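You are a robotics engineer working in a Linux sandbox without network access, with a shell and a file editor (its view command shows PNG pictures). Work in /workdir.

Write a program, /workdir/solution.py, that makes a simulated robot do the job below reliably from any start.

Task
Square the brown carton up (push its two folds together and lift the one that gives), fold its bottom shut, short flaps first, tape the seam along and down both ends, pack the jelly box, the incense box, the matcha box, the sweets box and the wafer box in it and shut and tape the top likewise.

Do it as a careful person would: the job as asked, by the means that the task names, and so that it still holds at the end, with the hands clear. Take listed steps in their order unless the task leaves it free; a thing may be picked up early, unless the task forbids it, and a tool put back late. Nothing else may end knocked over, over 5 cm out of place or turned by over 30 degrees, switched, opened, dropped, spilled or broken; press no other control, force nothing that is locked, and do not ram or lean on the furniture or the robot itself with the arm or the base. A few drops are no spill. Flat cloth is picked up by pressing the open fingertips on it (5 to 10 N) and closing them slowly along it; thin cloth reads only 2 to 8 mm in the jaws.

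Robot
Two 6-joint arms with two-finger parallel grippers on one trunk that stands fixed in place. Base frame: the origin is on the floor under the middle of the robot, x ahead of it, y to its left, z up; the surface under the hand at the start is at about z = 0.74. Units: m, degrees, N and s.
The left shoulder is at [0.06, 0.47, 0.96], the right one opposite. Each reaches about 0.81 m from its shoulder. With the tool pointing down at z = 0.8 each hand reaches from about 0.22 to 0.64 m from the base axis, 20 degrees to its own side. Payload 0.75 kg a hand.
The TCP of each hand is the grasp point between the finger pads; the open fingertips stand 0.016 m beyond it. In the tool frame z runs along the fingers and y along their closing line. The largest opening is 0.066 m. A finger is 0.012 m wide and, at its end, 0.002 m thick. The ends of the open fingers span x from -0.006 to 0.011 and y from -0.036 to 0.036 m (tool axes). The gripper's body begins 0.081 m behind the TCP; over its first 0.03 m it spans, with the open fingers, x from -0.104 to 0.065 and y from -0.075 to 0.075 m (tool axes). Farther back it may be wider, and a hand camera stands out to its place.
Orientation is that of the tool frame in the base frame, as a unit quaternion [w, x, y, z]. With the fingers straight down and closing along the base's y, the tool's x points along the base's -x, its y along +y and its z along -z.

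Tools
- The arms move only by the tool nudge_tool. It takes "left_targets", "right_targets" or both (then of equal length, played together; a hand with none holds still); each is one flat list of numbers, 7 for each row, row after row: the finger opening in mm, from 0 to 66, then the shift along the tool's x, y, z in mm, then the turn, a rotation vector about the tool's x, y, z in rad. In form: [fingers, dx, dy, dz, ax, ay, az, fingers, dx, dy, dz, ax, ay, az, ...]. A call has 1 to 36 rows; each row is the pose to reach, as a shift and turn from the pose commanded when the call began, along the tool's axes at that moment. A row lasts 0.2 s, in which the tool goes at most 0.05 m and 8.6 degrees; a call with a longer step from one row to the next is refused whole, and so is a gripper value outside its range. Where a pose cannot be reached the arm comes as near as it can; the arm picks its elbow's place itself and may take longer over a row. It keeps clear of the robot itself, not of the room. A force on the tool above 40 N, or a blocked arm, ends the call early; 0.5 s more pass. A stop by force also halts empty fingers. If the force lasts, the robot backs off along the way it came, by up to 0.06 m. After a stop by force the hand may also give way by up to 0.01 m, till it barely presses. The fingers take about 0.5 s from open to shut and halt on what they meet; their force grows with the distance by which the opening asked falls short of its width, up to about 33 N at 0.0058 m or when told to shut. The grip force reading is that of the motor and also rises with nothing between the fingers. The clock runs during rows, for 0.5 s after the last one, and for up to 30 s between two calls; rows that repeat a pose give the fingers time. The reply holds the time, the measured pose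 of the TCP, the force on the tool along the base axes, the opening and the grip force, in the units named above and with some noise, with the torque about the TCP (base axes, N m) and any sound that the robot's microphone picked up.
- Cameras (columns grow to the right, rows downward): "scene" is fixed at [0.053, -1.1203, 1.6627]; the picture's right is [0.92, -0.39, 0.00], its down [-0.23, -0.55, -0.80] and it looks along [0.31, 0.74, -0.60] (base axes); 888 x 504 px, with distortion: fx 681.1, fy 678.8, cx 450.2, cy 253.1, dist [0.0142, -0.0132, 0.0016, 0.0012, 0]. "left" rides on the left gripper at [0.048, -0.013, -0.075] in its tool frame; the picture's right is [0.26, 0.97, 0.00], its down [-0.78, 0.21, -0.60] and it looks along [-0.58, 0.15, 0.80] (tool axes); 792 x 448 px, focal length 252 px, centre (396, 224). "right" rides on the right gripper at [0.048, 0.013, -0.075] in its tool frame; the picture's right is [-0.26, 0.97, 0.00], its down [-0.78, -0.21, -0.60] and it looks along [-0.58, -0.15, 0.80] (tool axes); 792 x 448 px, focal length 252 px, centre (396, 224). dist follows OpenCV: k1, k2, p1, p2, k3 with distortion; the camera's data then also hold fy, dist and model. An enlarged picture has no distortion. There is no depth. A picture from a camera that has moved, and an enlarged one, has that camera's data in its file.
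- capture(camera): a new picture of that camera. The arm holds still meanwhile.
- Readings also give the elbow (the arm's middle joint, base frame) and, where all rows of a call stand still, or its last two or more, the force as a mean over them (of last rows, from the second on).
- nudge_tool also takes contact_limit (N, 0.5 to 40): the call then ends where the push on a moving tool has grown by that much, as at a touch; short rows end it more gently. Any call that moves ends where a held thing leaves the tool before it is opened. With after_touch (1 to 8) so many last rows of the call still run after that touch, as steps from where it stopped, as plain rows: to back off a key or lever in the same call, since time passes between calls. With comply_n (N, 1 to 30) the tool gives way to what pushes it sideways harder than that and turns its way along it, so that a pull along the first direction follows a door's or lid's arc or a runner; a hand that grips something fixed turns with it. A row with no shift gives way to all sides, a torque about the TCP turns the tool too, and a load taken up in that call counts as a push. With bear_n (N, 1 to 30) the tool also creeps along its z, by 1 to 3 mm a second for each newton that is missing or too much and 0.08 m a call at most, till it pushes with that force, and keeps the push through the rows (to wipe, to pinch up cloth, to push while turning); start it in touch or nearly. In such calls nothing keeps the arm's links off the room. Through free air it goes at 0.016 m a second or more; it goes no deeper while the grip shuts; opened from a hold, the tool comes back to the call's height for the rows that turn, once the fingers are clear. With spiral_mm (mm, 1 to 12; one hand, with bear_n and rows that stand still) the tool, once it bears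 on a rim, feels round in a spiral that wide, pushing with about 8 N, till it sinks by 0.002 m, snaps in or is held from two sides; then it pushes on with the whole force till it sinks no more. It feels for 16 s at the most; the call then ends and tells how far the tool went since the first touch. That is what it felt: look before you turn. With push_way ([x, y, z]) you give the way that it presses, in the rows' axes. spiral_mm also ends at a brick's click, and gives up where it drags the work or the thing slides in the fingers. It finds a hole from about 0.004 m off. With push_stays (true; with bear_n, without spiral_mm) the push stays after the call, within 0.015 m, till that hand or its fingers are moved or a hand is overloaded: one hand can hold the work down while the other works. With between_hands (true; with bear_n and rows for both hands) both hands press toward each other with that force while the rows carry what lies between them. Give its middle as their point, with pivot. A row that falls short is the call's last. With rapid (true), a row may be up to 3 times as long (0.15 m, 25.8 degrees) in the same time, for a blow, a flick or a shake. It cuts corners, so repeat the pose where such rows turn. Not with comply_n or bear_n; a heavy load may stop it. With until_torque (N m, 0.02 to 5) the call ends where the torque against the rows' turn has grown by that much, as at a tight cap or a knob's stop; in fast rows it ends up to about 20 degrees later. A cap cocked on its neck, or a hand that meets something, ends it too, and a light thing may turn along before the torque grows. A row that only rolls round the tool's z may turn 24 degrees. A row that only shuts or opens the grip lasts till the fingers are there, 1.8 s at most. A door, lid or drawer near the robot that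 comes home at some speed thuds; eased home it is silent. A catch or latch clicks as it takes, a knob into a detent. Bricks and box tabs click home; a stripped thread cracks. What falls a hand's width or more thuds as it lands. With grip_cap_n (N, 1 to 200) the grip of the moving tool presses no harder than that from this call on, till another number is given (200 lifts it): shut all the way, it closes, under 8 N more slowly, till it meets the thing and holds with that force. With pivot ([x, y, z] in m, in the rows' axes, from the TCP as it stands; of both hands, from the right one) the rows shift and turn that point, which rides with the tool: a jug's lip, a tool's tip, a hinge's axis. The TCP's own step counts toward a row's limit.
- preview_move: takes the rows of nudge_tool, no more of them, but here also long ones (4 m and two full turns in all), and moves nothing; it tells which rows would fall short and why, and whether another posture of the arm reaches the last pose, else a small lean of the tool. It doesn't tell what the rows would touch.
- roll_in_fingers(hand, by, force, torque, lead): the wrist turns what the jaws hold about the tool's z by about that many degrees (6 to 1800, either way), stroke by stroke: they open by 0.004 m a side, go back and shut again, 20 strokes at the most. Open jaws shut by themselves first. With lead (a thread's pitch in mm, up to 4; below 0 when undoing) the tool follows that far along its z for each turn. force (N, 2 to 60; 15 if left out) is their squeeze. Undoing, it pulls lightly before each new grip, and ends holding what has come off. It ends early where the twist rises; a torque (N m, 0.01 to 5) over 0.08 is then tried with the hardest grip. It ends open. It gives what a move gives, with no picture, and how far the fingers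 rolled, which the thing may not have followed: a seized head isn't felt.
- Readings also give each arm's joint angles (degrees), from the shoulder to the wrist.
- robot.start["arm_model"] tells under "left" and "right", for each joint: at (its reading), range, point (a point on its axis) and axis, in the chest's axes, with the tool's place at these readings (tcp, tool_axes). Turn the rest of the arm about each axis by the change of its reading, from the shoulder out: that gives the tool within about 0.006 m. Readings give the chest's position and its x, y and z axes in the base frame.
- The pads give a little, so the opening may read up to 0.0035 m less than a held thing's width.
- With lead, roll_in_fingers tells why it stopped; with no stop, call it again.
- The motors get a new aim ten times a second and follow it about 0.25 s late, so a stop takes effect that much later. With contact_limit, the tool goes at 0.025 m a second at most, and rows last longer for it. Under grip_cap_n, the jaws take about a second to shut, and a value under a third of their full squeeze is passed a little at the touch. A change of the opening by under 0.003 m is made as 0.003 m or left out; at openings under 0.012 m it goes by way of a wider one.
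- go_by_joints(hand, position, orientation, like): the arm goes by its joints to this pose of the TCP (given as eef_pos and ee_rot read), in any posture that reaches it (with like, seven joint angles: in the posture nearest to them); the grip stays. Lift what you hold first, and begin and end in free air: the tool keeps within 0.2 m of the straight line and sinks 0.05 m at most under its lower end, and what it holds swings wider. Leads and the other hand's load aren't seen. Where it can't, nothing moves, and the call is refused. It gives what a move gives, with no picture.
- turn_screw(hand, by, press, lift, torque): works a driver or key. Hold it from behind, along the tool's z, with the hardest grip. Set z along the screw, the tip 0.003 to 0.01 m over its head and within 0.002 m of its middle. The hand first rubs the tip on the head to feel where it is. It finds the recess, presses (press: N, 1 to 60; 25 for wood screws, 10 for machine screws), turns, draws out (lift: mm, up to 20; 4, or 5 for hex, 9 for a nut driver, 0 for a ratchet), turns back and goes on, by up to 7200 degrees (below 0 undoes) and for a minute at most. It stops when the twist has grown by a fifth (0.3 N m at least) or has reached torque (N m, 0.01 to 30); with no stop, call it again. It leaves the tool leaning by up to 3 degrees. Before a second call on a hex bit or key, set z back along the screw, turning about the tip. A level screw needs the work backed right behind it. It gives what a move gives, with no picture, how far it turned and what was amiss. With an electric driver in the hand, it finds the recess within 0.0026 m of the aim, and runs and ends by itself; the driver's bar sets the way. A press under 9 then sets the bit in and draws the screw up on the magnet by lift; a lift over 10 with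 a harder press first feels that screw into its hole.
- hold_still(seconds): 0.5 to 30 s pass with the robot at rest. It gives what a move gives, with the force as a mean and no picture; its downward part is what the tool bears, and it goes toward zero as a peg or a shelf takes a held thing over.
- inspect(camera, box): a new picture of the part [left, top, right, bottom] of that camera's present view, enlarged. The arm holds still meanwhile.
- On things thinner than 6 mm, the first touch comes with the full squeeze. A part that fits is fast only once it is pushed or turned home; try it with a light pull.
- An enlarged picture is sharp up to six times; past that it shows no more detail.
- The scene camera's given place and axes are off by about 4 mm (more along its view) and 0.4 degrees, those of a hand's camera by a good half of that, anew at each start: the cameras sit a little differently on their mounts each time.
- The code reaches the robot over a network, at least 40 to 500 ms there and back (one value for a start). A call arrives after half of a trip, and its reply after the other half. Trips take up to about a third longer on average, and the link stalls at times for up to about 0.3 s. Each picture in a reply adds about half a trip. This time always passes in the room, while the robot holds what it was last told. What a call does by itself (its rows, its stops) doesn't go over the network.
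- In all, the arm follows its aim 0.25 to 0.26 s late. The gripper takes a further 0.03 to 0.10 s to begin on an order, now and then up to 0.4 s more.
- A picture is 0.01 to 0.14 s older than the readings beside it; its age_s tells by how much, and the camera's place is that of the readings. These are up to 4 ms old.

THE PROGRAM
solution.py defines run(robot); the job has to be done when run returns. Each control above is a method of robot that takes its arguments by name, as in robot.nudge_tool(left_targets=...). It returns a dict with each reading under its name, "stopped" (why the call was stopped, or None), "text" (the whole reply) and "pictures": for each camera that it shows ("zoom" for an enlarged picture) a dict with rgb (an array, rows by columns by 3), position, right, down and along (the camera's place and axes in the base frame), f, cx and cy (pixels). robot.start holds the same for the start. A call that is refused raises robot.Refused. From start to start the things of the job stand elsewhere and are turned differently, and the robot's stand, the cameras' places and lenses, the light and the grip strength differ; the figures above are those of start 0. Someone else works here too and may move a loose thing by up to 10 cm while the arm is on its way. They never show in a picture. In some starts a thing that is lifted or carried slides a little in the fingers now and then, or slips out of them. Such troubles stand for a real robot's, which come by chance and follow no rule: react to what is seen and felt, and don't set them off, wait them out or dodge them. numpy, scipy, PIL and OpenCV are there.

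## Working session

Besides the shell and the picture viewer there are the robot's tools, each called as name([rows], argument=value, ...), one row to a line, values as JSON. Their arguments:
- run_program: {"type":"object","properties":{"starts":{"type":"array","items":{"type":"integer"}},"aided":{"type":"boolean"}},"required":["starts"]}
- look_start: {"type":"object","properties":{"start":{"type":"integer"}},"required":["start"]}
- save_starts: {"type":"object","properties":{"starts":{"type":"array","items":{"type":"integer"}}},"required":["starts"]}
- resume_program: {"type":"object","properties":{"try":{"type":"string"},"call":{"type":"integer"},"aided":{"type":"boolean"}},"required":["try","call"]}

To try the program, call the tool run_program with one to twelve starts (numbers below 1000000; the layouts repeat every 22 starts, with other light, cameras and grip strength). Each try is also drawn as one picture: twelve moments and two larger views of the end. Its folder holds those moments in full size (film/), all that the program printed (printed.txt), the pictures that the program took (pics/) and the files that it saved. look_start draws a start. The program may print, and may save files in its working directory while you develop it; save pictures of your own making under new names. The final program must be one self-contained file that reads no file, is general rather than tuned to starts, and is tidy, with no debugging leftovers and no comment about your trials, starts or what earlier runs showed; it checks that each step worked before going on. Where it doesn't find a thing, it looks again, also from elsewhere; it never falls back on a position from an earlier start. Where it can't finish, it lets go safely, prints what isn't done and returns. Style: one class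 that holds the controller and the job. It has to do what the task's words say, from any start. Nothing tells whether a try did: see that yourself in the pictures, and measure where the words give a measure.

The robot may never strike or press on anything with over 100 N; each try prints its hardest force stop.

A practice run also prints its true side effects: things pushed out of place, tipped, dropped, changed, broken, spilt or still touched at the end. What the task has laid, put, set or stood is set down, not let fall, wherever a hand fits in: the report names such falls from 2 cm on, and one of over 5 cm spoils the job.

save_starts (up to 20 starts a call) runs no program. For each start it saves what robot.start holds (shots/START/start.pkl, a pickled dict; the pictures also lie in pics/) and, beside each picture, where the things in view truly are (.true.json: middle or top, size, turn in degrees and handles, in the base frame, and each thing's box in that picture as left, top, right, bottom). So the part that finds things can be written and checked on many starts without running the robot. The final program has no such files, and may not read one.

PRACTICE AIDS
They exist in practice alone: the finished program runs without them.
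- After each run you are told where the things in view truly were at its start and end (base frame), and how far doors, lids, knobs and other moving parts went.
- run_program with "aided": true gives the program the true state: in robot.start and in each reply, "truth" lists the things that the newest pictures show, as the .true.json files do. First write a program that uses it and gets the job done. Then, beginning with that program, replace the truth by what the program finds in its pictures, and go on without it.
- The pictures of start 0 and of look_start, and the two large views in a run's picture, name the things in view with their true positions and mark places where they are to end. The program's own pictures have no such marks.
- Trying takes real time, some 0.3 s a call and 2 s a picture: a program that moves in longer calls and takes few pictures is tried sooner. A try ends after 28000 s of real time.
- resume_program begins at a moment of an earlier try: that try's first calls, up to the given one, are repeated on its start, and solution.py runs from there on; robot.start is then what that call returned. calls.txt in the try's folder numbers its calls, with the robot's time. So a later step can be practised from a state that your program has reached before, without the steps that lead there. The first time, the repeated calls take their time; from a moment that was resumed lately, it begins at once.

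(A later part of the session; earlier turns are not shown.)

```bash
cd /workdir && cat solution.py && ls runs | tail -15 && cat runs/110_start20/log.txt | cut -c1-260 | head -150
```

```text
import sys;sys.path.insert(0,'/workdir')
from lab import *
def run(robot):
    main(robot)
105_start0
106_start4
107_start4
108_start4
109_start9
110_start10
110_start11
110_start14
110_start15
110_start16
110_start17
110_start18
110_start19
110_start20
110_start21
#47 calibrate 455.3,-223.1,-79.3,2.0 | root 456,-223 yaw -79.3 +n tilt 0 w 2 
[cal call 47 t=162]
#57 find_gun at 365,-612,-7 true 368,-611,769,-8.0 tilt 0
#61 find_boxes j:-4,-8,0 i:-0,-3,1 m:-5,-7,-1 s:-3,-6,-1 w:-2,-6,-1
[found call 61 t=214]
#74 shift_box matcha l 0/0 off -1,-1,-0 err -2,-1,-0
#80 find_boxes w:-2,-0,-0
#80 shift_box wafer l 0/0 off -206,-91,85 err -2,-0,-0
#86 find_boxes w:-2,-0,-0
#86 shift_box wafer l 0/0 off -206,-91,85 err -2,-0,-0
#92 find_boxes w:-2,-0,-1
#92 shift_box wafer l 0/0 off -206,-91,84 err -2,-0,-1
#104 shift_box sweets l 0/0 off -0,-1,0 err -1,-1,0
#111 find_boxes m:-2,-1,-0
#111 shift_box matcha l 0/0 off 83,189,-40 err -2,-1,-0
#117 find_boxes w:-2,-0,-0
#117 shift_box wafer l 0/0 off 14,99,45 err -2,-0,-0
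#132 shift_box matcha l 0/0 off 1,-2,-0 err -1,-0,-0
#138 find_boxes w:-2,-1,-0
#138 shift_box wafer l 0/0 off -206,-92,85 err -2,-1,-0
#144 find_boxes w:-2,-0,-0
#144 shift_box wafer l 0/0 off -206,-91,85 err -2,-0,-0
#150 find_boxes w:-2,-0,-0
#150 shift_box wafer l 0/0 off -206,-91,85 err -2,-0,-0
#156 find_boxes w:-2,-0,-0
#156 shift_box wafer l 0/0 off -206,-91,85 err -2,-0,-0
#162 find_boxes w:-2,-0,-0
#162 shift_box wafer l 0/0 off -206,-91,85 err -2,-0,-0
#168 find_boxes w:-2,-1,-0
#168 shift_box wafer l 0/0 off -206,-92,85 err -2,-1,-0
#180 shift_box matcha l 0/0 off 0,2,1 err -2,-1,-0
#188 find_boxes w:-2,-0,-0
#188 shift_box wafer l 0/0 off 14,99,45 err -2,-0,-0
#195 find_boxes m:-1,-2,-0
#195 shift_box matcha l 0/0 off 47,239,-38 err -1,-2,-0
#201 find_boxes w:-2,-0,-0
#201 shift_box wafer l 0/0 off 14,99,45 err -2,-0,-0
#213 shift_box sweets l 0/0 off -2,1,-0 err -2,-0,-0
#225 shift_box sweets l 0/0 off -2,-1,0 err -2,-1,0
#237 shift_box sweets l 0/0 off -2,2,-0 err -2,-0,-0
#249 shift_box sweets l 0/0 off -0,-1,0 err -2,-1,0
#261 shift_box sweets l 0/0 off -3,1,-0 err -2,-0,-0
   !270 stopped in row 4 (left hand): the held thing left the tool; the commanded pose is now the measured one
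     q 31,20,107,1,53,121 F-1,-0,0
#270 shift_box RAISED a move was cut short: stopped in row 4 (left hand): the held thing left the tool; the commanded pose is now the measured one
Trouble: a move was cut short: stopped in row 4 (left hand): the held thing left the tool; the commanded pose is now the measured one
   !273 stopped in row 6 (left hand): the force on the tool passed its limit at 40 N (the readings are from after the stop); the commanded pose is now the measured one
     q 32,25,110,1,44,121 F-1,2,-1
   !274 stopped in row 4 (left hand): the force on the tool changed by as much as was asked; the commanded pose now lies on the row's line, as far along as the tool got
     q 32,26,110,0,43,121 F4,-2,1
#287 find_boxes j:-2,-2,0 i:-1,0,0 m:-3,-7,-1 s:-2,-1,-0 w:-2,-0,-0
#294 find_boxes w:-2,-0,-0
#294 shift_box wafer l 0/0 off -206,-91,85 err -2,-0,-0
#300 find_boxes w:-1,-0,-0
#300 shift_box wafer l 0/0 off -205,-91,85 err -1,-0,-0
#306 find_boxes w:-2,-0,-0
#306 shift_box wafer l 0/0 off -206,-91,85 err -2,-0,-0
#318 shift_box matcha l 0/0 off -0,-2,0 err -2,-1,0
#324 find_boxes w:-2,-0,-0
#324 shift_box wafer l 0/0 off -56,59,45 err -2,-0,-0
#330 find_boxes w:-2,-0,-0
#330 shift_box wafer l 0/0 off -206,-91,85 err -2,-0,-0
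Trouble: the boxes could not be set aside
#338 find_boxes w:-2,-0,-0
#338 shift_box wafer l 0/0 off -206,-91,85 err -2,-0,-0
#344 find_boxes w:-2,-0,-0
#344 shift_box wafer l 0/0 off -206,-91,85 err -2,-0,-0
#350 find_boxes w:-2,-0,-0
#350 shift_box wafer l 0/0 off -206,-91,85 err -2,-0,-0
#362 shift_box sweets l 0/0 off -0,-6,0 err -2,-1,0
#374 shift_box matcha l 0/0 off -1,1,-0 err -1,0,-0
#380 find_boxes w:-2,-0,-0
#380 shift_box wafer l 0/0 off -206,-91,85 err -2,-0,-0
#386 find_boxes w:-2,-0,0
#386 shift_box wafer l 0/0 off -206,-91,85 err -2,-0,0
#392 find_boxes w:-2,-0,-0
#392 shift_box wafer l 0/0 off -206,-91,85 err -2,-0,-0
#404 shift_box matcha l 0/0 off 0,1,1 err -2,-1,-0
#410 find_boxes w:-2,-0,-0
#410 shift_box wafer l 0/0 off 14,99,45 err -2,-0,-0
#417 find_boxes m:-2,-0,-1
#417 shift_box matcha l 0/0 off 84,192,-40 err -2,-0,-1
#423 find_boxes w:-2,-0,-0
#423 shift_box wafer l 0/0 off 14,99,45 err -2,-0,-0
#435 shift_box matcha l 0/0 off -0,-0,-0 err -1,-0,-0
#441 find_boxes w:-2,-0,-0
#441 shift_box wafer l 0/0 off -56,59,45 err -2,-0,-0
#447 find_boxes w:-2,-0,-0
#447 shift_box wafer l 0/0 off -206,-91,85 err -2,-0,-0
#455 find_boxes w:-2,-0,-0
#455 shift_box wafer l 0/0 off -206,-91,85 err -2,-0,-0
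#461 find_boxes w:-2,-0,-0
#461 shift_box wafer l 0/0 off -206,-91,85 err -2,-0,-0
#469 find_boxes w:-2,-0,-1
#469 shift_box wafer l 0/0 off -206,-91,84 err -2,-0,-1
#475 find_boxes w:-2,0,-0
#475 shift_box wafer l 0/0 off -206,-91,85 err -2,0,-0
#483 find_boxes w:-2,-0,-1
#483 shift_box wafer l 0/0 off -206,-91,84 err -2,-0,-1
#495 shift_box matcha l 0/0 off 1,-1,0 err -2,-1,0
#507 shift_box sweets l 0/0 off -0,-1,-0 err -1,0,-0
#519 shift_box sweets l 0/0 off -1,-2,0 err -2,-1,0
#531 shift_box sweets l 0/0 off -0,-2,-0 err -1,-1,-0
#543 shift_box jelly l 0/0 off -2,-1,-0 err -1,-1,-0
#555 shift_box incense l 0/0 off -0,1,0 err -2,-1,0
#567 shift_box jelly l 0/0 off -1,-0,-0 err -2,-1,-0
#579 shift_box sweets l 0/0 off -1,-0,1 err -2,-0,1
#591 shift_box sweets l 0/0 off -2,1,0 err -2,0,0
#597 find_boxes w:-2,-0,-0
#597 shift_box wafer l 0/0 off -206,-91,85 err -2,-0,-0
Trouble: the boxes could not be set aside
#605 find_boxes w:-2,-0,-0
#605 shift_box wafer l 0/0 off -206,-91,85 err -2,-0,-0
#611 find_boxes w:-2,-0,-0
#611 shift_box wafer l 0/0 off -206,-91,85 err -2,-0,-0
#617 find_boxes w:-2,-0,-0
#617 shift_box wafer l 0/0 off -206,-91,85 err -2,-0,-0
#629 shift_box sweets l 0/0 off -1,-2,1 err -2,-1,-0
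#636 find_boxes m:-2,-0,-0
#636 shift_box matcha l 0/0 off 85,190,-40 err -2,-0,-0
#651 shift_box matcha l 0/0 off -1,1,-2 err -1,-0,0
#657 find_boxes w:-2,-0,-1
#657 shift_box wafer l 0/0 off -206,-91,84 err -2,-0,-1
#663 find_boxes w:-2,-0,-0
#663 shift_box wafer l 0/0 off -206,-91,85 err -2,-0,-0
#669 find_boxes w:-2,-0,-0
#669 shift_box wafer l 0/0 off -206,-91,85 err -2,-0,-0
#675 find_boxes w:-2,-0,-0
#675 shift_box wafer l 0/0 off -206,-91,85 err -2,-0,-0
#681 find_boxes w:-2,-0,-0
#681 shift_box wafer l 0/0 off -206,-91,85 err -2,-0,-0
#689 find_boxes w:-2,-0,-0
#689 shift_box wafer l 0/0 off -206,-91,85 err -2,-0,-0
   !694 left hand out of reach, approached as far as the arm can: row 3 (row 3: joint 6 at its end (1 is at the shoulder); short by 0.016 m and 1.0 degrees)
     q 58,48,67,0,65,-175 F2,-1,4
#694 shift_box RAISED a move was cut short: out of reach
Trouble: a move was cut short: out of reach
#705 find_boxes j:-2,-1,-0 i:-2,-0,-0 m:-1,-1,1 s:-1,-1,-0 w:-2,-0,-0
#717 shift_box matcha l 0/0 off -0,1,0 err -2,-1,0
#723 find_boxes w:-2,-0,-0
#723 shift_box wafer l 0/0 off 14,99,45 err -2,-0,-0
#730 find_boxes m:-2,-1,0
#730 shift_box matcha l 0/0 off 84,191,-40 err -2,-1,0
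#743 shift_box sweets l 0/0 off -1,0,-0 err -1,0,-0
#755 shift_box sweets l 0/0 off -1,-5,1 err -2,-1,-0
#767 shift_box sweets l 0/0 off -1,1,-0 err -1,-0,-0
#779 shift_box sweets l 0/0 off -1,-1,0 err -2,-0,0
#791 shift_box sweets l 0/0 off -1,-1,-0 err -1,0,-0
#797 find_boxes w:-2,-0,-0
#797 shift_box wafer l 0/0 off -206,-91,85 err -2,-0,-0
```

```bash
cd /workdir && cat src/e_boxes.py
```

```text
    # ------------------------------------------------------------ the boxes on the table

    def note_box(self, name, size, values, base=TABLE):
        self.boxes[name] = SimpleNamespace(size=size, values=values, base=base,
                                           frame=level(*values, base + size[2] / 2))
        self.things[name] = [part(self.boxes[name].frame, size)]

    def spot_box(self, name, views, guess, reach, base=TABLE, sizes=None):
        """Note where the views show a box, flat or on its side, and tell whether they do."""
        length, width, height = BOXES[name]
        others, options = self.obstacles(name, 'room'), []
        for size in sizes or ((length, width, height), (length, height, width)):
            model = functools.partial(lying_box, name, size, base=base)
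            found = locate(model, guess, reach, views, others)
            apart = distance(outline_points(model(found.values), 3), others) > -0.008
            foreseen = reach[0] < 0.05 and size == self.boxes[name].size
            least_score = 0.1 if base > TABLE or foreseen and found.share > 0.7 else 0.3
            if (apart and found.score > least_score and found.tried > (18 if base > TABLE else 25)
                    and found.share > (0.4 if foreseen else 0.55)):
                options.append((found.share - 0.15 * (size[2] > size[1]), size, found.values))
                if found.share > 0.8:
                    break
        if options:
            self.note_box(name, *max(options, key=lambda option: option[0])[1:], base)
        return bool(options)

    def box_views(self, names):
        """Pictures of where these boxes last were and next to that, and then of all the table."""
        places = [self.boxes[name].frame[:3, 3] for name in names if name in self.boxes]
        for aside in (0, -0.07, 0.07)[:3 * len(places)]:
            target = np.mean(places, axis=0) + aside * Y
            hand = 'left' if target[1] > -0.1 else 'right'
            self.go_home(OTHER[hand])
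            yield self.look(hand, target, bearing(target - SHOULDER[hand]), 72, 0.38, 0.8, 0)
        yield from self.overviews(*(vec(x, y, TABLE) for x, y in (
            (0.45, 0.08), (0.55, -0.1), (0.33, 0.1), (0.55, 0.2))))

    def find_boxes(self, *names):
        """Search the table for these boxes, from one place after another."""
        missing = list(names)
        self.go_home(*HANDS)
        for name in names:
            self.things.pop(name, None)
        for view in self.box_views(names):
            for name in tuple(missing):
                if self.spot_box(name, [view], vec(0.48, 0, 0), (0.28, 0.42, 90)):
                    missing.remove(name)
            if not missing:
                return
        raise RuntimeError(f'the {missing[0]} box was not found')

    def review_boxes(self, hand, name):
        """Look at a box and its neighbours from close by, and tell whether it was still there."""
        view, place = self.picture(hand), self.boxes[name].values
        for other, box in list(self.boxes.items()):
            if other != name and other in self.things and box.base == TABLE and norm((box.values - place)[:2]) < 0.13:
                self.spot_box(other, [view], box.values, (0.012, 0.012, 0), box.base, [box.size])
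        there = self.spot_box(name, [view], place, (0.036, 0.036, 30), self.boxes[name].base)
        if not there:
            self.find_boxes(name)
        return there

    @staticmethod
    def box_grips():
        """Tool poses that take a box by its long sides, in its frame, the plainest first."""
        leans = sorted(itertools.product((0, 12, -12, 24, -24, 35, 45), (0, 5, -5)),
                       key=lambda lean: abs(lean[0]) + 6 * abs(lean[1]))
        return [tips_at(0.002 * Z, about_z(turn) @ spin(roll * X) @ leaning(X, tilt), 0.012)
                for tilt, roll in leans for turn in (0, 180)]

    @staticmethod
    def box_way(tool):
        """The way to a tool pose at a box, from where the camera sees it well."""
        return [shifted(tool, 0.09 * unit(0.5 * Z - tool[:3, 2])), tool]

    def jaws_for(self, name):
        return min(self.boxes[name].size[1] + (0.012 if self.cramped else 0.016), WIDE)

    def can_hold(self, hand, name, values, grip):
        """Whether the hand can come to a box that lies at x, y, yaw and lift it.

        Where it is cramped, the fingers' sloping backs may nudge a neighbour.
        """
        tool = level(*values, self.boxes[name].frame[2, 3]) @ grip
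        return self.is_open(hand, self.box_way(tool) + [shifted(tool, 0.07 * Z)],
                            self.jaws_for(name) - 0.012 * self.cramped, (name,))

    def room_at(self, name, values):
        """How far a box would lie from the other things at x, y, yaw."""
        return distance(outline_points(lying_box(name, self.boxes[name].size, values), 5), self.obstacles(name))

    def is_vacant(self, name, values):
        return self.room_at(name, values) > 0.01

    def plan_shift(self, name, hands, places):
        """A hand, a grip and one of the places, so that the box can be carried there."""
        for hand in hands:
            held = list(itertools.islice((grip for grip in self.box_grips() if self.can_hold(
                hand, name, self.boxes[name].values, grip)), 8))
            for grip, place, turn in itertools.product(held, places, (0, 180)):
                if self.can_hold(hand, name, place + (0, 0, turn), grip):
                    return functools.partial(self.shift_box, name, hand, grip, place + (0, 0, turn))
        return None

    def plan_direct(self, name):
        return self.is_vacant(name, SLOTS[name]) and self.plan_shift(name, ['left'], [SLOTS[name]])

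    def plan_relay(self, name):
        """Carry a box to a free place at which the left hand takes it from straight above."""
        place = self.boxes[name].values
        if place[1] < 0.12 and (not self.is_vacant(name, SLOTS[name]) or self.plan_direct(name)):
            return None
        stops = [vec(x, y, yaw) for x, y in ((0.35, 0.02), (0.39, 0.03), (0.32, -0.01), (0.33, 0.06),
                                             (0.42, 0.06), (0.38, 0.09), (0.46, 0.09))
                 for yaw in (-50, 55, 0, 90, 25, -25)]
        return self.plan_shift(name, HANDS, [
            stop for stop in stops if self.is_vacant(name, stop)
            and any(self.can_hold('left', name, stop, grip) for grip in self.box_grips()[:2])])

    def rake_ways(self, hand, name, tilt, pull):
        """An opening, and ways on which the upper finger presses on a box and draws it along."""
        box = self.boxes[name]
        out = unit((box.frame[:3, 3] - SHOULDER[hand]) * (1, 1, 0))
        opening = min((box.size[2] - 0.011) / sin(tilt), 0.05)
        shares = np.abs(out @ box.frame[:3, :2]) + 1e-6
        edge = (np.divide(box.size[:2], 2) / shares).min() + 0.006 * shares.min() / shares.max()
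        tip = (box.frame[:3, 3] + Z * (box.size[2] / 2 - 0.005)
               + out * min(opening * cos(tilt) - 0.004 - edge, 0.006))
        middle = tip - (out * cos(tilt) + Z * sin(tilt)) * opening / 2
        rotations = [axes(out * sin(tilt) - Z * cos(tilt), side * cross(Z, out)) for side in (1, -1)]
        tools = [tips_at(middle - 0.003 * turn[:, 0], turn, 0.016) for turn in rotations]
        return opening, [[shifted(tool, by) for by in (0.065 * Z - 0.05 * out, 0.02 * Z - 0.008 * out,
                                                       0 * Z, pull, pull + 0.065 * Z - 0.02 * out)]
                         for tool in tools]

    def can_take(self, name, values):
        return any(self.can_hold(hand, name, values, grip) for hand in HANDS for grip in self.box_grips())

    def plan_rake(self, name):
        """Draw a box that cannot be gripped where it lies to a better place."""
        def remoteness(values):
            return min(norm((values + 0.07 * end * heading(values[2]) - SHOULDER[hand])[:2])
                       + 0.008 * SIDE[hand] for hand in HANDS for end in (1, -1))

        def is_clear(pull):
            return (place[0] + pull[0] > 0.33 and place[1] + pull[1] < max(place[1], 0.2)
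                    and self.room_at(name, place + pull) > 0.012
                    and all(self.room_at(name, place + pull * done) > least for done in np.arange(1, 8) / 8))

        place = self.boxes[name].values
        if self.can_take(name, place):
            return None
        least, options = min(self.room_at(name, place) - 0.002, 0.008), []
        for hand, length, aside in itertools.product(HANDS, (0.04, 0.07, 0.1, 0.13, 0.16), range(-96, 97, 12)):
            pull = length * heading(bearing(SHOULDER[hand] - place) + aside)
            if norm((SHOULDER[hand] - place)[:2]) < 0.75 and is_clear(pull):
                options.append((max(remoteness(place + pull), 0.5) + length * (0.8 - 0.5 * cos(aside)),
                                hand, pull))
        options.sort(key=lambda option: option[0])
        for _, hand, pull in itertools.chain(
                (option for option in options[:40] if self.can_take(name, place + 0.85 * option[2])),
                (option for option in options if remoteness(place + option[2]) < remoteness(place) - 0.02)):
            for tilt in (30, 38, 45, 52):
                opening, ways = self.rake_ways(hand, name, tilt, pull)
                for way in ways:
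                    if self.is_open(hand, way, opening, [name]):
                        return functools.partial(self.rake_box, name, hand, way, opening)
        return None

    def is_unmoved(self, hand, name):
        """Look at a box, and tell whether it lies where it was thought to."""
        before = self.boxes[name].frame
        self.look(hand, before[:3, 3], bearing(before[:3, 3] - SHOULDER[hand]), 50, 0.25, 0.6)
        return self.review_boxes(hand, name) and steps(before, self.boxes[name].frame, 0.007, 6) == 1

    def rake_box(self, name, hand, way, opening):
        self.go_home(OTHER[hand])
        if self.is_unmoved(hand, name):
            self.enter({hand: way}, opening)
            self.move(hand, way[1])
            self.move(hand, *way[2:4], speed=0.04)
            self.note_box(name, self.boxes[name].size,
                          self.boxes[name].values + 0.9 * (way[3] - way[2])[:3, 3])
            self.move(hand, way[4])
            self.is_unmoved(hand, name)

    def take_box(self, hand, name, grip):
        """Grip a box unless it has moved. A steep hand looks at it on the way down."""
        self.go_home(OTHER[hand])
        steep, planned = grip[2, 2] < -cos(30), self.boxes[name].frame
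        if not steep and not self.is_unmoved(hand, name):
            return False
        way = self.box_way(self.boxes[name].frame @ grip)
        self.enter({hand: way + [shifted(way[-1], 0.07 * Z)]}, self.jaws_for(name))
        for station in (1, 3):
            if steep and not (self.review_boxes(hand, name)
                              and steps(planned, self.boxes[name].frame, 0.012, 9) == 1):
                return False
            self.move(hand, between(*self.box_way(self.boxes[name].frame @ grip), 4)[station],
                      speed=0.08, hold=1)
        self.grip(hand, 0, grip_cap_n=8)
        self.check_hold(hand, name)
        del self.things[name]
        self.arms[hand].load = [part(inverse(grip), self.boxes[name].size)]
        self.arms[hand].origin = self.aim(hand)
        return True

    def check_hold(self, hand, name):
        if not -0.008 < self.read_opening(hand) - self.boxes[name].size[1] < 0.008:
            raise RuntimeError(f'the {name} box is not in the fingers')

    def leave_box(self, hand, name, place):
        self.arms[hand].load = []
        self.note_box(name, self.boxes[name].size, place)
        self.grip(hand, self.jaws_for(name), grip_cap_n=200)
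        self.move(hand, self.box_way(self.aim(hand))[0])
        if self.aim(hand)[2, 2] < -cos(30):
            self.review_boxes(hand, name)
        else:
            self.is_unmoved(hand, name)

    def shift_box(self, name, hand, grip, place):
        if self.take_box(hand, name, grip):
            tool = level(*place, self.boxes[name].frame[2, 3]) @ grip
            self.shift(hand, 0.07 * Z, speed=0.1)
            self.enter({hand: [shifted(tool, 0.07 * Z), tool, self.box_way(tool)[0]]})
            self.check_hold(hand, name)
            self.move(hand, tool, speed=0.07, hold=1)
            self.leave_box(hand, name, place)

    def is_parked(self, name):
        miss = self.boxes[name].values - SLOTS[name]
        return abs(miss[0]) < 0.007 and abs(miss[1]) < 0.02 and abs(wrap(miss[2], 180)) < 8

    def plan_parking(self, names, failures):
        """The plainest step that helps one of these boxes along, and has not failed too often."""
        neighbours = [other for other in self.boxes if other in self.things and other not in names
                      and not self.is_inside(other)
                      and any(norm((self.boxes[other].values - self.boxes[name].values)[:2]) < 0.12
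                              for name in names)]
        choices = [*itertools.product((self.plan_direct, self.plan_relay, self.plan_rake), names),
                   *itertools.product([self.plan_relay], neighbours)]
        for planner, name in sorted(choices, key=lambda choice: failures[choice] // 3):
            step = planner(name)
            if step:
                failures[self.plan_direct, name] += 3 * (name in neighbours)
                failures[planner, name] += 1
                return step
        if self.cramped:
            raise RuntimeError(f'the {names[0]} box cannot be reached')
        self.cramped = True
        return self.plan_parking(names, failures)

    def park_boxes(self):
        """Set the boxes side by side, out of the carton's way and within easy reach."""
        failures = collections.Counter()
        for _ in range(30):
            names = sorted((name for name in BOXES if not (self.is_inside(name) or self.is_parked(name))),
                           key=lambda name: norm(self.boxes[name].frame[:3, 3] - SHOULDER['left']))
            self.cramped = False
            if not names:
                return
            try:
                self.plan_parking(names, failures)()
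            except RuntimeError as trouble:
                self.recover(trouble)
                self.find_boxes(*(name for name in BOXES if not self.is_inside(name)))
        raise RuntimeError('the boxes could not be set aside')
```

```bash
cd /workdir && cat src/b_control.py
```

```text
class Packer:
    """The controller of both arms and their cameras, and the job."""

    def __init__(self, robot):
        self.robot = robot
        self.reply = robot.start
        self.random = np.random.default_rng(0)
        self.things, self.boxes, self.cramped = {}, {}, False
        self.flats, self.gauge = [], []
        self.lying = self.standing = self.carton = self.height = None
        self.seen, self.taped, self.one_strip, self.sounds = False, False, False, []
        self.gun, self.gun_home, self.gun_out = None, None, False
        self.gun_in_hand = held_gun(GUN_IN_HAND)
        self.scene_error = np.eye(4)
        self.tints = {camera: np.zeros((0, 2)) for camera in HANDS + ('scene',)}
        self.arms = {}
        for hand in HANDS:
            joints, camera = self.read_joints(hand), robot.start['pictures'][hand]
            self.arms[hand] = SimpleNamespace(
                joints=joints, rub=np.zeros(6), command=self.read_tool(hand), exact=False,
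                opening=WIDE, load=[], origin=None, errors=np.zeros(18),
                mount=inverse(self.read_tool(hand)) @ camera_frame(camera))

    # ------------------------------------------------------------ readings and kinematics

    def read_joints(self, hand):
        return np.delete(vec(*self.reply[hand + '_joint angles']), 2)

    def read_tool(self, hand):
        rotation = Rotation.from_quat(np.roll(self.reply[hand + '_ee_rot'], -1)).as_matrix()
        return pose(self.reply[hand + '_eef_pos'], rotation)

    def read_opening(self, hand):
        return self.reply[hand + '_opening']

    @staticmethod
    def base_error(hand, errors):
        return pose(SHOULDER[hand] + errors[9:12], spin(errors[6:9])) @ pose(-SHOULDER[hand])

    def true_tool(self, hand, joints, errors=None):
        """Where the tool truly is when the joints read like this."""
        errors = self.arms[hand].errors if errors is None else errors
        return self.base_error(hand, errors) @ links(hand, joints + errors[:6])[2]

    def aim(self, hand):
        return self.true_tool(hand, self.arms[hand].joints)

    def tool(self, hand):
        joints = self.read_joints(hand)
        return self.true_tool(hand, joints) @ inverse(links(hand, joints)[2]) @ self.read_tool(hand)

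    def postures(self, hand, tool):
        errors = self.arms[hand].errors
        return [joints - errors[:6]
                for joints in solve(hand, inverse(self.base_error(hand, errors)) @ tool)]

    def trace(self, hand, joints, poses):
        """The postures that follow the poses from this one on, or None where there is a break."""
        path, least = [], min(slack(hand, joints) - 0.5, 0)
        for tool in poses:
            options = self.postures(hand, tool)
            if not options:
                return None
            nearest = min(options, key=lambda option: np.abs(option - joints).max())
            if np.abs(nearest - joints).max() > 70 or slack(hand, nearest) < least:
                return None
            joints = nearest
            path.append(joints)
        return path

    def entry(self, hand, way):
        """The slack along a way of poses and the posture in which it is best begun."""
        options = []
        for joints in self.postures(hand, way[0]):
            path = self.trace(hand, joints, filled(way))
            if path:
                least = min(min(slack(hand, q), abs(q[4])) for q in path)
                travel = np.abs(joints - self.arms[hand].joints).max()
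                options.append((min(least, 12) - travel / 60, least, joints))
        return max(options, key=lambda option: option[0])[1:] if options else (-1, None)

    # ------------------------------------------------------------ motion

    def call(self, control, **arguments):
        try:
            reply = getattr(self.robot, control)(**arguments)
        except self.robot.Refused as refusal:
            raise RuntimeError(f'{control} was refused: {refusal}') from refusal
        if 'left_eef_pos' in reply:
            self.reply = reply
        for heard in re.findall(r'heard: (.*)', reply['text']):
            self.sounds += heard.split(', ')
        return reply

    def wait(self, seconds):
        self.call('hold_still', seconds=seconds)

    @staticmethod
    def command_for(hand, joints, rub):
        """The posture to ask for, so that the soft joints come to rest in the given one."""
        return joints - sag(hand, joints) + rub * JOINT_FRICTION

    def lose_track(self, hand):
        """After a stop the robot holds the measured pose instead of the one asked for."""
        arm = self.arms[hand]
        arm.joints, arm.command, arm.exact = self.read_joints(hand), self.read_tool(hand), False

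    def jump(self, hand, joints):
        """Go to a posture by the joints, which also ties the commanded pose down again."""
        arm = self.arms[hand]
        rub = np.clip(arm.rub + (joints - arm.joints) / 0.15, -1, 1)
        asked = self.command_for(hand, joints, rub)
        command = links(hand, asked)[2]
        reply = self.call('go_by_joints', hand=hand, position=command[:3, 3].tolist(),
                          orientation=np.roll(Rotation.from_matrix(command[:3, :3]).as_quat(),
                                              1).tolist(),
                          like=np.insert(asked, 2, 0).tolist())
        if reply['stopped']:
            self.lose_track(hand)
            raise RuntimeError(f'the {hand} arm was stopped: {reply["stopped"]}')
        arm.joints, arm.rub, arm.command, arm.exact = joints, rub, command, True

    def play(self, paths, **options):
        """Run through equally long lists of postures, a row of 0.2 s for each."""
        last = {hand: (self.arms[hand].joints, self.arms[hand].command) for hand in paths}
        rubs = {hand: self.arms[hand].rub for hand in paths}
        begin, rows = {hand: last[hand][1] for hand in paths}, []
        for postures in zip(*paths.values()):
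            commands = {}
            for hand, joints in zip(paths, postures):
                rubs[hand] = np.clip(rubs[hand] + (joints - last[hand][0]) / 0.15, -1, 1)
                commands[hand] = links(hand, self.command_for(hand, joints, rubs[hand]))[2]
            count = max(steps(last[hand][1], commands[hand], 0.048, 8.3) for hand in paths)
            rows += zip(*(between(last[hand][1], commands[hand], count) for hand in paths))
            last = {hand: (joints, commands[hand]) for hand, joints in zip(paths, postures)}
        while rows:
            done = self.send(begin, rows[:36], options)
            begin, rows = dict(zip(paths, rows[done - 1])), rows[done:]
        for hand in paths:
            arm = self.arms[hand]
            (arm.joints, arm.command), arm.rub = last[hand], rubs[hand]

    def send(self, begin, rows, options):
        """Send rows of poses for the hands that are commanded to begin, and tell how many ran."""
        targets = {hand + '_targets': [
            float(value) for shift, turn in (offset(begin[hand], tool) for tool in poses)
            for value in (self.arms[hand].opening * 1000, *shift * 1000, *np.radians(turn))]
            for hand, poses in zip(begin, zip(*rows))}
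        reply = self.call('nudge_tool', **targets, **options)
        if not reply['stopped'] and 'out of reach' not in reply['text']:
            return len(rows)
        short = re.search(r'row (\d+):[^;]*; short by ([\d.]+) m and ([\d.]+) deg', reply['text'])
        if reply['stopped'] or not short or float(short[2]) > 0.006 or float(short[3]) > 5:
            for hand in begin:
                self.lose_track(hand)
            raise RuntimeError(f'a move was cut short: {reply["stopped"] or "out of reach"}')
        for hand in begin:
            self.arms[hand].exact = False
        return min(int(short[1]), len(rows), key=lambda count: sum(
            steps(tool, self.read_tool(hand), 0.002, 1) for hand, tool in zip(begin, rows[count - 1])))

    def follow(self, ways, speed=0.12, turn=30, hold=0, **options):
        """Move the hands together in straight lines through their lists of poses."""
        ways = {hand: [self.aim(hand)] + list(way) for hand, way in ways.items()}
        counts = np.max([[steps(a, b, speed * 0.2, turn * 0.2) for a, b in zip(way, way[1:])]
                         for way in ways.values()], axis=0)
        paths = {}
        for hand, way in ways.items():
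            poses = [tool for a, b, count in zip(way, way[1:], counts)
                     for tool in between(a, b, count)]
            path = self.trace(hand, self.arms[hand].joints, poses)
            if path is None:
                raise RuntimeError(f'the {hand} hand cannot reach {way[-1][:3, 3].round(3)}')
            paths[hand] = path + path[-1:] * hold
        self.play(paths, **options)

    def move(self, hand, *way, **options):
        self.follow({hand: way}, **options)

    def shift(self, hand, by, **options):
        self.move(hand, shifted(self.aim(hand), by), **options)

    def grip(self, hand, opening, **options):
        self.arms[hand].opening = opening
        self.play({hand: [self.arms[hand].joints] * 3}, **options)
        return self.read_opening(hand)

    # ------------------------------------------------------------ ways through free air

    def hulls(self, hand, joints, opening):
        upper, fore, _ = links(hand, joints)
        tool = self.true_tool(hand, joints)
        return ([apply(upper, UPPER_ARM_HULL), apply(fore, FOREARM_HULL)]
                + [apply(tool, hull) for hull in hand_hulls(hand, round(opening, 3))])

    def arm_points(self, hand, joints, opening=None):
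        arm = self.arms[hand]
        load = placed(self.true_tool(hand, joints), arm.load)
        return np.concatenate(self.hulls(hand, joints, arm.opening if opening is None else opening)
                              + [outline_points([p], 4) for p in load])

    def obstacles(self, *ignored):
        return [p for name, shape in self.things.items() if name not in ignored for p in shape]

    def room_for_load(self, hand, joints):
        """How far the thing in a hand keeps from the robot's body and the hand's own upper arm."""
        if not self.arms[hand].load:
            return math.inf
        load = placed(self.true_tool(hand, joints), self.arms[hand].load)
        return min(room_to_body(outline_points(load, 3)),
                   distance(apply(links(hand, joints)[0], UPPER_ARM_HULL), load) - 0.02)

    def room_for(self, hand, opening=None, ignored=(), alone=False):
        """A function that tells how much room the arm has in a posture."""
        other = cKDTree(self.arm_points(OTHER[hand], HOME if alone else self.arms[OTHER[hand]].joints))
        obstacles = [thickened(p) for p in self.obstacles(*ignored)]

        def room(joints):
            points = self.arm_points(hand, joints, opening)
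            return min(points[:, 2].min() - TABLE, distance(points, obstacles),
                       other.query(points, distance_upper_bound=0.1)[0].min() - 0.025,
                       slack(hand, joints) / 250, self.room_for_load(hand, joints))
        return room

    def is_open(self, hand, way, opening, ignored=(), least=0.002):
        """Whether the hand can follow the way with room to spare, once the other is at home."""
        if not all(self.postures(hand, tool) for tool in way):
            return False
        spare, joints = self.entry(hand, way)
        room = self.room_for(hand, opening, ignored, alone=True)
        return spare > 1 and all(room(q) >= least
                                 for q in reversed(self.trace(hand, joints, filled(way))))

    def joint_line(self, hand, a, b):
        """Postures from a to b, close enough for one row each."""
        count = math.ceil(max(np.abs(b - a)[3:].max() / 8, np.abs(b - a)[:3].sum() / 6, 1))
        return list(np.linspace(a, b, count + 1)[1:])

    def route(self, hand, goal):
        """The corners of a short way to the goal posture that touches nothing."""
        start, room = self.arms[hand].joints, self.room_for(hand)
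        ends = [(self.true_tool(hand, joints), room(joints)) for joints in (start, goal)]

        def is_free(joints):
            place = self.true_tool(hand, joints)[:3, 3]
            return room(joints) >= min(0.02, *(has - 0.003 + 0.15 * norm(place - tool[:3, 3])
                                               for tool, has in ends))

        nodes = [start, goal]
        for joints, (tool, _) in zip((start, goal), ends):
            inward = unit((SHOULDER[hand] - tool[:3, 3]) * (1, 1, 0))
            for by in (0.06 * Z, 0.14 * Z, 0.1 * Z + 0.08 * inward, 0.22 * Z + 0.15 * inward,
                       -0.08 * tool[:3, 2]):
                nodes += self.trace(hand, joints, [shifted(tool, by)]) or []
            nodes += [np.r_[joints[0], HOME[1:3], joints[3:]], np.r_[HOME[:3], joints[3:]]]
        nodes += [start + (goal - start) * self.random.uniform()
                  + self.random.normal((0, -20, 0, 0, 0, 0), 20) for _ in range(25)]
        nodes[2:] = [joints for joints in nodes[2:] if abs(joints[4]) > 12]
        queue, reached = [(0.0, 0.0, (0,))], set()
        weights = vec(1, 1, 1, 0.5, 0.6, 0.3)
        while queue:
            _, cost, trail = heapq.heappop(queue)
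            here = nodes[trail[-1]]
            if trail[-1] in reached or len(trail) > 1 and not all(
                    map(is_free, reversed(self.joint_line(hand, nodes[trail[-2]], here)))):
                continue
            if trail[-1] == 1:
                return [nodes[k] for k in trail]
            reached.add(trail[-1])
            for k in set(range(len(nodes))) - reached:
                further = cost + norm((nodes[k] - here) * weights) + 5
                heapq.heappush(queue, (further + norm((goal - nodes[k]) * weights), further,
                                       trail + (k,)))
        raise RuntimeError(f'there is no free way for the {hand} arm')

    def travel(self, hand, goal, opening=None):
        """Go through free air to a posture, by another way if the robot balks at the first."""
        arm = self.arms[hand]
        arm.opening = arm.opening if opening is None else opening
        try:
            self.run_route(hand, self.route(hand, goal))
        except RuntimeError:
            if self.reply['stopped']:
                raise
            for posture in (np.r_[HOME[:3], arm.joints[3:]], np.r_[HOME[:3], goal[3:]], goal):
                self.run_route(hand, self.route(hand, posture))
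        if not arm.load and abs(self.read_opening(hand) - arm.opening) > 0.004:
            self.grip(hand, arm.opening)

    def run_route(self, hand, corners):
        self.play({hand: [joints for a, b in zip(corners, corners[1:])
                          for joints in self.joint_line(hand, a, b)] + corners[-1:]})
        if np.abs(self.read_joints(hand) - corners[-1]).max() > 8:
            self.lose_track(hand)
            self.jump(hand, corners[-1])
        elif not self.arms[hand].exact:
            with contextlib.suppress(RuntimeError):
                self.jump(hand, corners[-1])

    def enter(self, ways, opening=None):
        """Bring each hand to the first pose of its way, in a posture that can follow the way."""
        postures = {hand: self.entry(hand, way)[1] for hand, way in ways.items()}
        for hand, joints in postures.items():
            if joints is None:
                raise RuntimeError(f'the way from {ways[hand][0][:3, 3].round(3)} is out of '
                                   f'reach for the {hand} hand')
        for hand, joints in postures.items():
            self.travel(hand, joints, opening)

    def go_home(self, *hands, posture=HOME):
        for hand in hands:
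            if np.abs(self.arms[hand].joints - posture).max() > 1:
                self.travel(hand, posture)

    def withdraw(self, hand):
        """Take a hand back and up, away from what it may touch."""
        tool = self.aim(hand)
        back, inward = -tool[:3, 2], unit((SHOULDER[hand] - tool[:3, 3]) * (1, 1, 0))
        for by in (0.08 * unit(back + Z), 0.08 * unit(back + Z + inward), 0.05 * Z, 0.04 * back):
            if self.trace(hand, self.arms[hand].joints, between(tool, shifted(tool, by), 4)):
                return self.shift(hand, by, speed=0.08)
        return None

    def set_down(self, hand):
        """Bring what a hand holds back to where it was taken, or else straight down."""
        arm = self.arms[hand]
        try:
            if steps(self.aim(hand), arm.origin, 0.015, 10) > 1:
                self.enter({hand: [shifted(arm.origin, 0.05 * Z), arm.origin]})
            self.move(hand, arm.origin, speed=0.06, hold=1)
        except RuntimeError:
            lowest = outline_points(placed(self.aim(hand), arm.load))[:, 2].min()
            with contextlib.suppress(RuntimeError):
                self.shift(hand, min(TABLE - lowest, 0) * Z, speed=0.025, contact_limit=12)

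    def let_go(self, hand):
        """Open the fingers, once what they hold has been set down."""
        arm = self.arms[hand]
        if arm.load and self.read_opening(hand) > 0.01:
            self.set_down(hand)
        arm.load = []
        self.grip(hand, min(self.read_opening(hand) + 0.016, WIDE), grip_cap_n=200)

    def recover(self, trouble):
        """Let go of all but the tape gun, and take both hands away from the work."""
        print('Trouble:', trouble)
        for hand in HANDS:
            with contextlib.suppress(RuntimeError):
                if hand == 'left' or not self.has_gun():
                    self.let_go(hand)
        for hand in HANDS:
            with contextlib.suppress(RuntimeError):
                if self.room_for(hand)(self.arms[hand].joints) < 0.015:
                    self.withdraw(hand)

    # ------------------------------------------------------------ cameras

    def true_camera(self, hand, joints, given, errors=None):
        """Where a hand's camera truly is, from the place that the robot gives for it."""
        errors = self.arms[hand].errors if errors is None else errors
        return (self.true_tool(hand, joints, errors) @ inverse(links(hand, joints)[2]) @ given
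                @ pose(errors[15:], spin(errors[12:15])))

    def picture(self, camera):
        """A new picture, with the camera's true place and the arms masked out."""
        shot = self.call('capture', camera=camera)['pictures'][camera]
        view = SimpleNamespace(
            name=camera, given=camera_frame(shot), pose=camera_frame(shot), rgb=shot['rgb'],
            focal=vec(shot['f'], shot.get('fy', shot['f'])), centre=vec(shot['cx'], shot['cy']),
            dist=shot.get('dist'))
        if camera in HANDS:
            view.joints = self.read_joints(camera)
            view.pose = self.true_camera(camera, view.joints, view.given)
        else:
            view.pose = self.scene_error @ view.given
        hulls = []
        for hand in HANDS:
            pieces = self.hulls(hand, self.read_joints(hand), max(self.read_opening(hand), 0))
            hulls += pieces[:6] if hand == camera else pieces
        develop(view, hulls)
        if len(self.tints[camera]) < 4000:
            self.tints[camera] = np.r_[self.tints[camera], table_tints(view, self.obstacles('room'))]
        view.table = commonest(self.tints[camera])
        return view

    def viewpoints(self, hand, target, way, pitch, reach, spread=1.0, count=60, wide=None):
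        """Free postures in which the camera looks at the target, each with its distance from
        the wish to look toward the bearing way, down by pitch and from so far away.
        The picture's width lies about along the bearing wide, if that is given."""
        mount, room, found = self.arms[hand].mount, self.room_for(hand), []
        sight = axes(vec(0, -0.48, 1), X)
        for _ in range(count * 30):
            miss = self.random.normal(0, spread, 3)
            down = np.clip(pitch + 8 * miss[1], 30, 89)
            ray = heading(way + 15 * miss[0]) * cos(down) - Z * sin(down)
            eye = target - ray * reach * (1 + 0.07 * miss[2])
            roll = self.random.uniform(0, 360)
            roll = roll if wide is None else wide + 180 * (roll > 180) + 12 * spread * cos(2 * roll)
            camera = pose(eye, axes(ray, heading(roll)) @ sight.T)
            found += [(norm(miss), joints) for joints in self.postures(hand, camera @ inverse(mount))
                      if abs(joints[4]) > 15 and slack(hand, joints) > 6 and room(joints) > 0.024]
            if len(found) >= count:
                break
        return found

    def look(self, hand, target, way, pitch, reach, spread=1.0, wide=None):
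        """Take a picture of the target with a hand's camera."""
        arm = self.arms[hand]
        options = (self.viewpoints(hand, target, way, pitch, reach, spread, wide=wide)
                   or self.viewpoints(hand, target, way, pitch, reach * 1.3, 3.0))
        if not options:
            raise RuntimeError(f'the {hand} hand finds no place from which to look')
        _, joints = min(options, key=lambda o: o[0] / spread + np.abs(o[1] - arm.joints).max() / 60)
        self.travel(hand, joints, None if arm.load else WIDE)
        return self.picture(hand)

    def overviews(self, *targets):
        """Pictures of the table from ever other places, each hand at home before the next."""
        self.go_home(*HANDS, posture=ASIDE)
        yield self.picture('scene')
        for target in targets:
            for hand in sorted(HANDS, key=lambda hand: norm(target - SHOULDER[hand])):
                self.go_home(OTHER[hand])
                yield self.look(hand, target, bearing(target - SHOULDER[hand]), 60, 0.45, 1.5)
```

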